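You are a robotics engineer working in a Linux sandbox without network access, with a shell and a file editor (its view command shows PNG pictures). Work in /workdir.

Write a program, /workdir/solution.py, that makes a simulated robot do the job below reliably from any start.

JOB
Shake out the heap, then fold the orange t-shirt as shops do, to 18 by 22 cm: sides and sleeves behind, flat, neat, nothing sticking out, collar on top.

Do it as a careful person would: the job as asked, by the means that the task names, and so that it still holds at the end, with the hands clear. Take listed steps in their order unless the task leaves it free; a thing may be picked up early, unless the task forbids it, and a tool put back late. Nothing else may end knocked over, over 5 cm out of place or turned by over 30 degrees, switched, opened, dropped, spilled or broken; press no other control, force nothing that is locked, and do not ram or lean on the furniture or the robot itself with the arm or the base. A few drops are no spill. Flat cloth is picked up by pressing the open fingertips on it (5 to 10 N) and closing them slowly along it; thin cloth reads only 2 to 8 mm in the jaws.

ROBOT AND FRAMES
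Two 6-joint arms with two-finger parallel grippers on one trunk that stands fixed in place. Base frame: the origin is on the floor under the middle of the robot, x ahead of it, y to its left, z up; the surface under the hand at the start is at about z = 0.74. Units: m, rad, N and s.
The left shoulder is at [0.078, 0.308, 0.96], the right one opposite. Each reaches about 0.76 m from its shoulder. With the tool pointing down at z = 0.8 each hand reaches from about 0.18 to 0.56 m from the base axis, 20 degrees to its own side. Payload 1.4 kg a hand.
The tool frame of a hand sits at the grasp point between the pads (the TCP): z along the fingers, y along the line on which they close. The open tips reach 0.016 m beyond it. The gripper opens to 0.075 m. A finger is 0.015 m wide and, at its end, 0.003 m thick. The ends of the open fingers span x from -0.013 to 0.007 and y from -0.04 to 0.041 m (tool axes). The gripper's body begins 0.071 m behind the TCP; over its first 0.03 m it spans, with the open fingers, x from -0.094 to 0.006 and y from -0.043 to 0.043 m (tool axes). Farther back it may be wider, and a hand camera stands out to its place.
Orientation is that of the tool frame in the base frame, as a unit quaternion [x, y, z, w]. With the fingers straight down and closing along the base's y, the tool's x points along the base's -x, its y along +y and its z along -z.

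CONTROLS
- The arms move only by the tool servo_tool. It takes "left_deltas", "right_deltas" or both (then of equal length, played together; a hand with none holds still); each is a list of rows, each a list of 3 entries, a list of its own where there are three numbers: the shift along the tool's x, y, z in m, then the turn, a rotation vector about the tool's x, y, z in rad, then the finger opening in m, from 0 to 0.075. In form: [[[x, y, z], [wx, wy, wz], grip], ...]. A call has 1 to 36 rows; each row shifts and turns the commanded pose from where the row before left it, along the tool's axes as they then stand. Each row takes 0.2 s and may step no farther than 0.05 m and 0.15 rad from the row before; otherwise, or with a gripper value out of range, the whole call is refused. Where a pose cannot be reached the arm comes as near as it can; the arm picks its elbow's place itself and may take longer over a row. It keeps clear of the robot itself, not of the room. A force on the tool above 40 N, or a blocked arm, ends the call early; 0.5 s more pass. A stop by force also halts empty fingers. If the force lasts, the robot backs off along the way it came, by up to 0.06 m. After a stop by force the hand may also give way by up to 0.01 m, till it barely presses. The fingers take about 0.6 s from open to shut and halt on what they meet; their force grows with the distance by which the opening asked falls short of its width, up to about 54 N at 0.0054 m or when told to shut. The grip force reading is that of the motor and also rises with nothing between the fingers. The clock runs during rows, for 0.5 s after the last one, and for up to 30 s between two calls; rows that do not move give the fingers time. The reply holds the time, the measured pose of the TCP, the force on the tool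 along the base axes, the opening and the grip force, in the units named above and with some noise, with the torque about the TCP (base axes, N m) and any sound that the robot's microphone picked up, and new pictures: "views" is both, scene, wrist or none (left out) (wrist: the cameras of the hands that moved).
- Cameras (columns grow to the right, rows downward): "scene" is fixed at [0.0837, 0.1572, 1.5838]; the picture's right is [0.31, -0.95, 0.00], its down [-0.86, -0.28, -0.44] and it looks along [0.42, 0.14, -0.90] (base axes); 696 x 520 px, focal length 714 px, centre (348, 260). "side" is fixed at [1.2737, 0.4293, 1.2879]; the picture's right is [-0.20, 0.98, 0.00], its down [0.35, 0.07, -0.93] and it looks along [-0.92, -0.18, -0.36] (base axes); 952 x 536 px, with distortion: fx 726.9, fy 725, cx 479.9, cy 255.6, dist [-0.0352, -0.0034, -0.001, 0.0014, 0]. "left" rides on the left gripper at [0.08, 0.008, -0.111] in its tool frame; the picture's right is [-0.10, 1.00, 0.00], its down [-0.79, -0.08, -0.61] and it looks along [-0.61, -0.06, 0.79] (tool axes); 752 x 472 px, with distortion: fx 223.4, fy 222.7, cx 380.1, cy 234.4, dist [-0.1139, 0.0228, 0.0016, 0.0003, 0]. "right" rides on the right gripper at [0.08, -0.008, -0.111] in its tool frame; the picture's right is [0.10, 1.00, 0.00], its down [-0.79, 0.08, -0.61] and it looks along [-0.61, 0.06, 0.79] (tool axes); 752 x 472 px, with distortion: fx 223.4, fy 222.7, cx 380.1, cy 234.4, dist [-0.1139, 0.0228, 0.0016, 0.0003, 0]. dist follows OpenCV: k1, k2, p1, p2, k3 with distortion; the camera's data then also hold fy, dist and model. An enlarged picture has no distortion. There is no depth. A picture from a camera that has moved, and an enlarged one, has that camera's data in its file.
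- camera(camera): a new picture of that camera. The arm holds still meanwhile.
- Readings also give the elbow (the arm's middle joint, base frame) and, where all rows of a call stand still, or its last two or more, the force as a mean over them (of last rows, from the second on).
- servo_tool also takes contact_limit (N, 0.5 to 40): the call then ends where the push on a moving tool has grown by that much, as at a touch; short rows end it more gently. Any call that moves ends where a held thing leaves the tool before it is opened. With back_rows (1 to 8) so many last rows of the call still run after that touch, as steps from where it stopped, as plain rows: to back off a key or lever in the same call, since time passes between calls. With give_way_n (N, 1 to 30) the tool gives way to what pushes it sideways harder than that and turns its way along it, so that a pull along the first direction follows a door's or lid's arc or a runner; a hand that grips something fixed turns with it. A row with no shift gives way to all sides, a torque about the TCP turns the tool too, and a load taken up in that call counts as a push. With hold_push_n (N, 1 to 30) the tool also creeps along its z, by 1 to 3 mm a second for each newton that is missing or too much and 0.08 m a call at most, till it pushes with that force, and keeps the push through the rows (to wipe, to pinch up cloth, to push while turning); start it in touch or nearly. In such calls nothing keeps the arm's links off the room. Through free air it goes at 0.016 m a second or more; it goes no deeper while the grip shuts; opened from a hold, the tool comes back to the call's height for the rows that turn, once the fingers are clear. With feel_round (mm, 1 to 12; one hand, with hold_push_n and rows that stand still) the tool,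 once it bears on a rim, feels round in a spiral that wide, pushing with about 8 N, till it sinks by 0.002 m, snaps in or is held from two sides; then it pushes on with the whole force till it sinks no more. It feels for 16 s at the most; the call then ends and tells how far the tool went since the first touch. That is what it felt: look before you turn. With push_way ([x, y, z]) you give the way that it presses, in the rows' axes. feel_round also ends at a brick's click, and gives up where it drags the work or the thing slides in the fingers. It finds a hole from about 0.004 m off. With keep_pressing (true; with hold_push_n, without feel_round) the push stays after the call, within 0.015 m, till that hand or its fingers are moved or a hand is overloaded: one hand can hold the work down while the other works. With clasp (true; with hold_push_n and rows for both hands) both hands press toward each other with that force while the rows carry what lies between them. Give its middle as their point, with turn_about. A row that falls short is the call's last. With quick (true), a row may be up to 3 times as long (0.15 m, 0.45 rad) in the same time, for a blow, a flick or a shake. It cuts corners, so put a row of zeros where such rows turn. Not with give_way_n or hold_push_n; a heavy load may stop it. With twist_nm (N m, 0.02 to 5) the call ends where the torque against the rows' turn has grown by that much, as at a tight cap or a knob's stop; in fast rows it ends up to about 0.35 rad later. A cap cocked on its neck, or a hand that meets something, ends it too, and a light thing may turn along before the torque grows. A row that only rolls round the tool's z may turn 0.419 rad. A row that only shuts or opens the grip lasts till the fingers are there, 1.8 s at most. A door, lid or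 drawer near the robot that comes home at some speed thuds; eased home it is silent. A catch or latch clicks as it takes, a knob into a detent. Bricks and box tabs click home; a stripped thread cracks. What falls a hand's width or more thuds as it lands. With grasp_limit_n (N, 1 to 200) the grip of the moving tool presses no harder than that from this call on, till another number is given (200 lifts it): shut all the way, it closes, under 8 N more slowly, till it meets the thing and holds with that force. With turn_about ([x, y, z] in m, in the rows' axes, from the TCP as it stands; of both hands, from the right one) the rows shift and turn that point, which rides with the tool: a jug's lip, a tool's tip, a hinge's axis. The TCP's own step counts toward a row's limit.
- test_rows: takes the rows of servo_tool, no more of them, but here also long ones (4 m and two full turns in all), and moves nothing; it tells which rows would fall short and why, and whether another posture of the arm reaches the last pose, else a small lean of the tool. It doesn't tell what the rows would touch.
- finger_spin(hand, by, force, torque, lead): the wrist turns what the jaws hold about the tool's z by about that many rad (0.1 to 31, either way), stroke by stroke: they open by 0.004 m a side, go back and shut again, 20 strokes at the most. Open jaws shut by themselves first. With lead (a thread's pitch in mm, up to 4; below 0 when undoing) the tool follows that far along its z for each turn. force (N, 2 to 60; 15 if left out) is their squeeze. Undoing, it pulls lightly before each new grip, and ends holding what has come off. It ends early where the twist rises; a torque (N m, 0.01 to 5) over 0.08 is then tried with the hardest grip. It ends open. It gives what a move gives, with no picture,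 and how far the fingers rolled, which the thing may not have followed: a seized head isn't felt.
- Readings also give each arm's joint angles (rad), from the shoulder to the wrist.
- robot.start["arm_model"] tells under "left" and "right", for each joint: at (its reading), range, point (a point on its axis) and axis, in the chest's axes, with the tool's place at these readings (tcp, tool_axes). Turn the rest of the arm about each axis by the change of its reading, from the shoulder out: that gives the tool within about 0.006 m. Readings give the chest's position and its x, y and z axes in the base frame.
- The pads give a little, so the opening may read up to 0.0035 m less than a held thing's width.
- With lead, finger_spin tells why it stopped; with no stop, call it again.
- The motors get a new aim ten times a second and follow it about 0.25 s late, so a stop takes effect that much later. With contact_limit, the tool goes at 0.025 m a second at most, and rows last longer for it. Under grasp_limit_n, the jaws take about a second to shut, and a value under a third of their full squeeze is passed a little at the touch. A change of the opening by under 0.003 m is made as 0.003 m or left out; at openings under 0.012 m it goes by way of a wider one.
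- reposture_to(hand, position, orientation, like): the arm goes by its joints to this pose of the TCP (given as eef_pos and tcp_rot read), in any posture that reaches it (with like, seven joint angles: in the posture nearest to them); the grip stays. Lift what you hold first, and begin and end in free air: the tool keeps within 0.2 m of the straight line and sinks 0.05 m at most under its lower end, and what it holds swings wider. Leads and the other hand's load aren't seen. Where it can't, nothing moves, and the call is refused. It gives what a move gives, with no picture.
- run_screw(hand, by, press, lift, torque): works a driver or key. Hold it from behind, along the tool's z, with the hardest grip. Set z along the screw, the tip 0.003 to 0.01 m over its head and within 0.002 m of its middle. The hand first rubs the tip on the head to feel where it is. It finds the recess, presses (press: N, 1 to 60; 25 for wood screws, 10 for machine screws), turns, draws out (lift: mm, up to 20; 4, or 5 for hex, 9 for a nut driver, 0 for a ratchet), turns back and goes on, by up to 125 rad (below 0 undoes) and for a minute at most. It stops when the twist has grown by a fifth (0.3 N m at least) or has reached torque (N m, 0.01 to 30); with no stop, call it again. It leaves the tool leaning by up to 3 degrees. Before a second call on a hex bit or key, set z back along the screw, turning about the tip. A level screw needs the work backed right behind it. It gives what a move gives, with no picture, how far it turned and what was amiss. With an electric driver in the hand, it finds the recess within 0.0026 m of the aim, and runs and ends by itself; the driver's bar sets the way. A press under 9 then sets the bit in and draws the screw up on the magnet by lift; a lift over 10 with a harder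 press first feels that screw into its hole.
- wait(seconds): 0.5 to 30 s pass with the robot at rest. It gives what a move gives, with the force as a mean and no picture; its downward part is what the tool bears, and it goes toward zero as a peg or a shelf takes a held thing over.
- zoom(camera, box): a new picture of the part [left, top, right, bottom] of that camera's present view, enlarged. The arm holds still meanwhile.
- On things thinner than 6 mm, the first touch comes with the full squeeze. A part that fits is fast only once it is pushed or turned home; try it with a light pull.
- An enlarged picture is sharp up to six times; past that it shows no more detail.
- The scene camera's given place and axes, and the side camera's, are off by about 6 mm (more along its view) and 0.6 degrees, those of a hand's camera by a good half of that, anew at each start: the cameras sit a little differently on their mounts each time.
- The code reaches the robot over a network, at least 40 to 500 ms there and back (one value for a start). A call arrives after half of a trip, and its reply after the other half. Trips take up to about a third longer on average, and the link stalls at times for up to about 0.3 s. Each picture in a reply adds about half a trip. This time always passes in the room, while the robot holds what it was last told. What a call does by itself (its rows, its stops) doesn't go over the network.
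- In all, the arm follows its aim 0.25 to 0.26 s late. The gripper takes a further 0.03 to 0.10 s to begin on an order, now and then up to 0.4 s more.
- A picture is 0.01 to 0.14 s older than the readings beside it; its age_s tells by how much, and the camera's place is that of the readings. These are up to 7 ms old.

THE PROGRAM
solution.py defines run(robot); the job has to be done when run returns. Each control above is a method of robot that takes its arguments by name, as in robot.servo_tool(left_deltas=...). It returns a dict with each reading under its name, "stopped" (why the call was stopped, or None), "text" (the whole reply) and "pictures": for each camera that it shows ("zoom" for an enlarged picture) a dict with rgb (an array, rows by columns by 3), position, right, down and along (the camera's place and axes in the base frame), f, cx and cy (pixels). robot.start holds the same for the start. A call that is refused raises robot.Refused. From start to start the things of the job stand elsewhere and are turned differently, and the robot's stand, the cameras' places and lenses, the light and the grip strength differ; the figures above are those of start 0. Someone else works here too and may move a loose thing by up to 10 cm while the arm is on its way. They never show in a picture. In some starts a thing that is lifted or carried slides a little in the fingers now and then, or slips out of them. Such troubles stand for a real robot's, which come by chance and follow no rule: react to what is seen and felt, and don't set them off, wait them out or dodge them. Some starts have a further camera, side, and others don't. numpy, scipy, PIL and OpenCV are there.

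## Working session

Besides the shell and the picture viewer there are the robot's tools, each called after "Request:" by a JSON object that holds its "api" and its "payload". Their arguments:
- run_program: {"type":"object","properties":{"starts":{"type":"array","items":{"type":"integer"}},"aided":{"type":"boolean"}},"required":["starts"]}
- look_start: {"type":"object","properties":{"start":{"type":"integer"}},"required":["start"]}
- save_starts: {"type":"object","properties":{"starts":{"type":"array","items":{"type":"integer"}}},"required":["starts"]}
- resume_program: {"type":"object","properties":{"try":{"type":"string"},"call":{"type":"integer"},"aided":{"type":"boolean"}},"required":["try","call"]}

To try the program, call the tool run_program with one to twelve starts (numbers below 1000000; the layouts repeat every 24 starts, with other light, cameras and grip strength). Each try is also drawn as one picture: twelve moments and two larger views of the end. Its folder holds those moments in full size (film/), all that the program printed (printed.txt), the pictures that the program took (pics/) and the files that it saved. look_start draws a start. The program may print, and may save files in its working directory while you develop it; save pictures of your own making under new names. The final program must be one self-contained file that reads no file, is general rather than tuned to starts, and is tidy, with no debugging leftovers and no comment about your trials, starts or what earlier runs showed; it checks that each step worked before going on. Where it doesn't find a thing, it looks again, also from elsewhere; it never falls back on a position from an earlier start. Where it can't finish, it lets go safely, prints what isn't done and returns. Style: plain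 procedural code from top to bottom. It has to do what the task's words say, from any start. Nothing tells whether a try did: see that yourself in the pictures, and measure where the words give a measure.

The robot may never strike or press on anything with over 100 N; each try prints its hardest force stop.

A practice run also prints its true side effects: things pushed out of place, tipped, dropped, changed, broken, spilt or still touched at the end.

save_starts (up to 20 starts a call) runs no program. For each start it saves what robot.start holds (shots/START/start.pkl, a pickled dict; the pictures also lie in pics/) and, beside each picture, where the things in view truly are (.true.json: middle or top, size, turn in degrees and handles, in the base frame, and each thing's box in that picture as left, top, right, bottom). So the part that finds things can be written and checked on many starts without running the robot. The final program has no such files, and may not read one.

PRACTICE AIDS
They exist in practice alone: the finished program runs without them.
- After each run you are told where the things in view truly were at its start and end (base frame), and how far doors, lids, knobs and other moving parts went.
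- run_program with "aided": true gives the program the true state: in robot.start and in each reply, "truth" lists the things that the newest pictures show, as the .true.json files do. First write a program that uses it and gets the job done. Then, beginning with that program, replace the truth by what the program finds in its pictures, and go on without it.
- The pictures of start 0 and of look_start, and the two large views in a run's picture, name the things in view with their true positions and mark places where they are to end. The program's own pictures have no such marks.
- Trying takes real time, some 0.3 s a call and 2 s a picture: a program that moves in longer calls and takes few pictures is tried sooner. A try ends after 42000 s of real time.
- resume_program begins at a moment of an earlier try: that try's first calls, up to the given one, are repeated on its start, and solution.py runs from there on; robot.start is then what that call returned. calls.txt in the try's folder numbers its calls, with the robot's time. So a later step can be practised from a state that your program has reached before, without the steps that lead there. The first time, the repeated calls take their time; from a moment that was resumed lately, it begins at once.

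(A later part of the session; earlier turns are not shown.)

View /workdir/view/a.png

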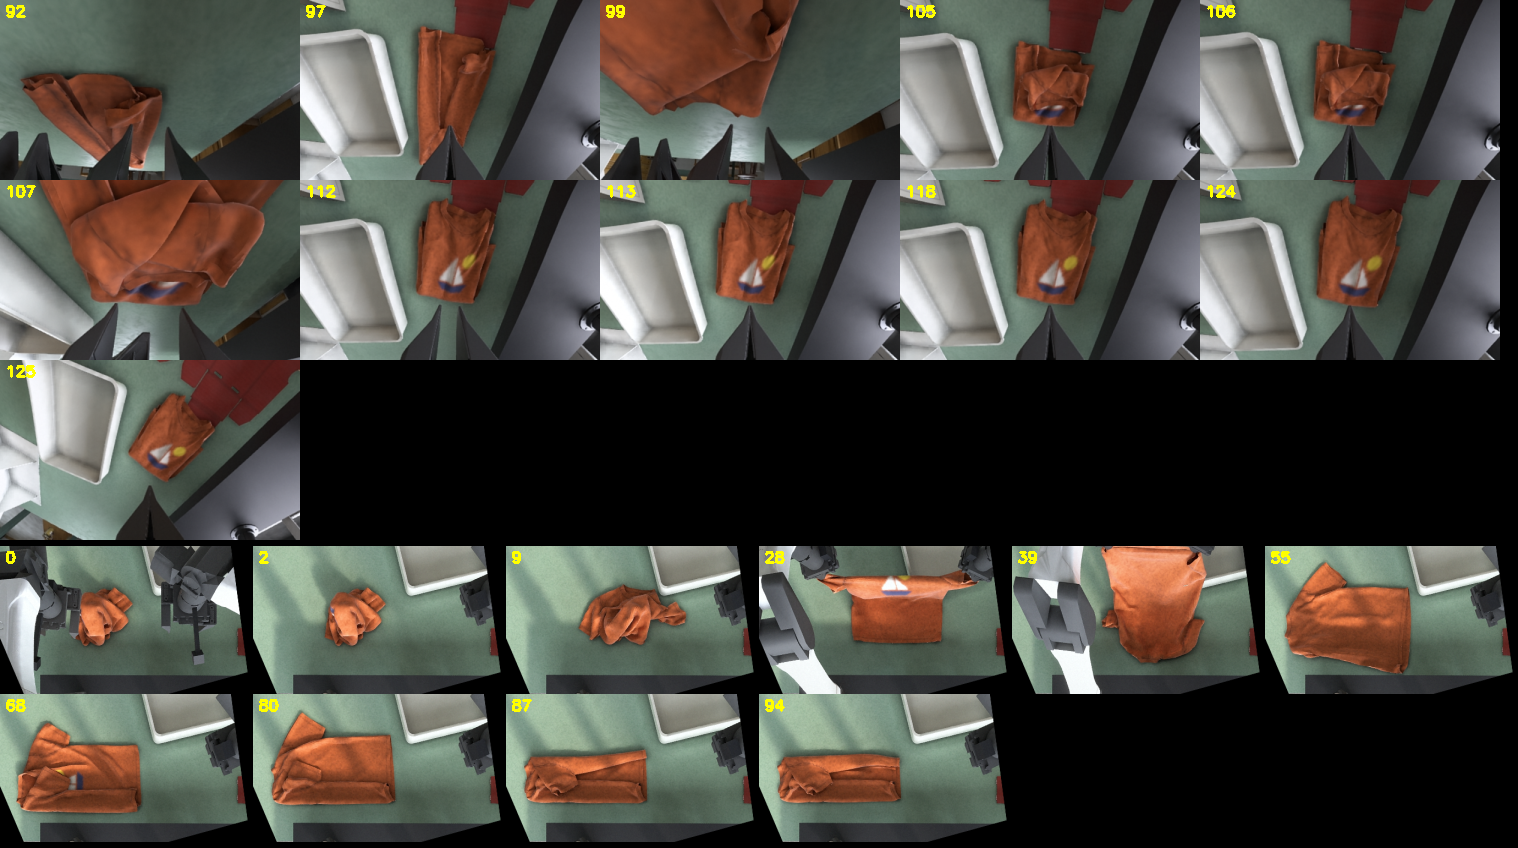

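```bash
cd /workdir; for d in runs/039_*; do cmp solution.py $d/solution.py || echo differs $d; done; echo checked; grep -n -i -E "truth|pickle|open\(|start[0-9]|debug|#dev" solution.py; grep -n "print(" solution.py; wc -l solution.py
```

```text
checked
1282:            print("The shirt is shaken out and folded to %.3f by %.3f m." % tuple(persist(robot, measure_packet)))
1289:    print("Not done: %s, for %s." % (undone, trouble))
1289 solution.py
```

```bash
cd /workdir; wc -l solution.py; cmp solution.py dev/final.py && echo same_as_final; python3 -m py_compile solution.py && echo compiles; grep -nE "open\(|pickle|truth|imwrite|imread|np\.save|np\.load|\.save\(" solution.py; ls -t | head -20
```

```text
1289 solution.py
same_as_final
compiles
__pycache__
dev
runs
solution.py
view
shots
pics
start0
```

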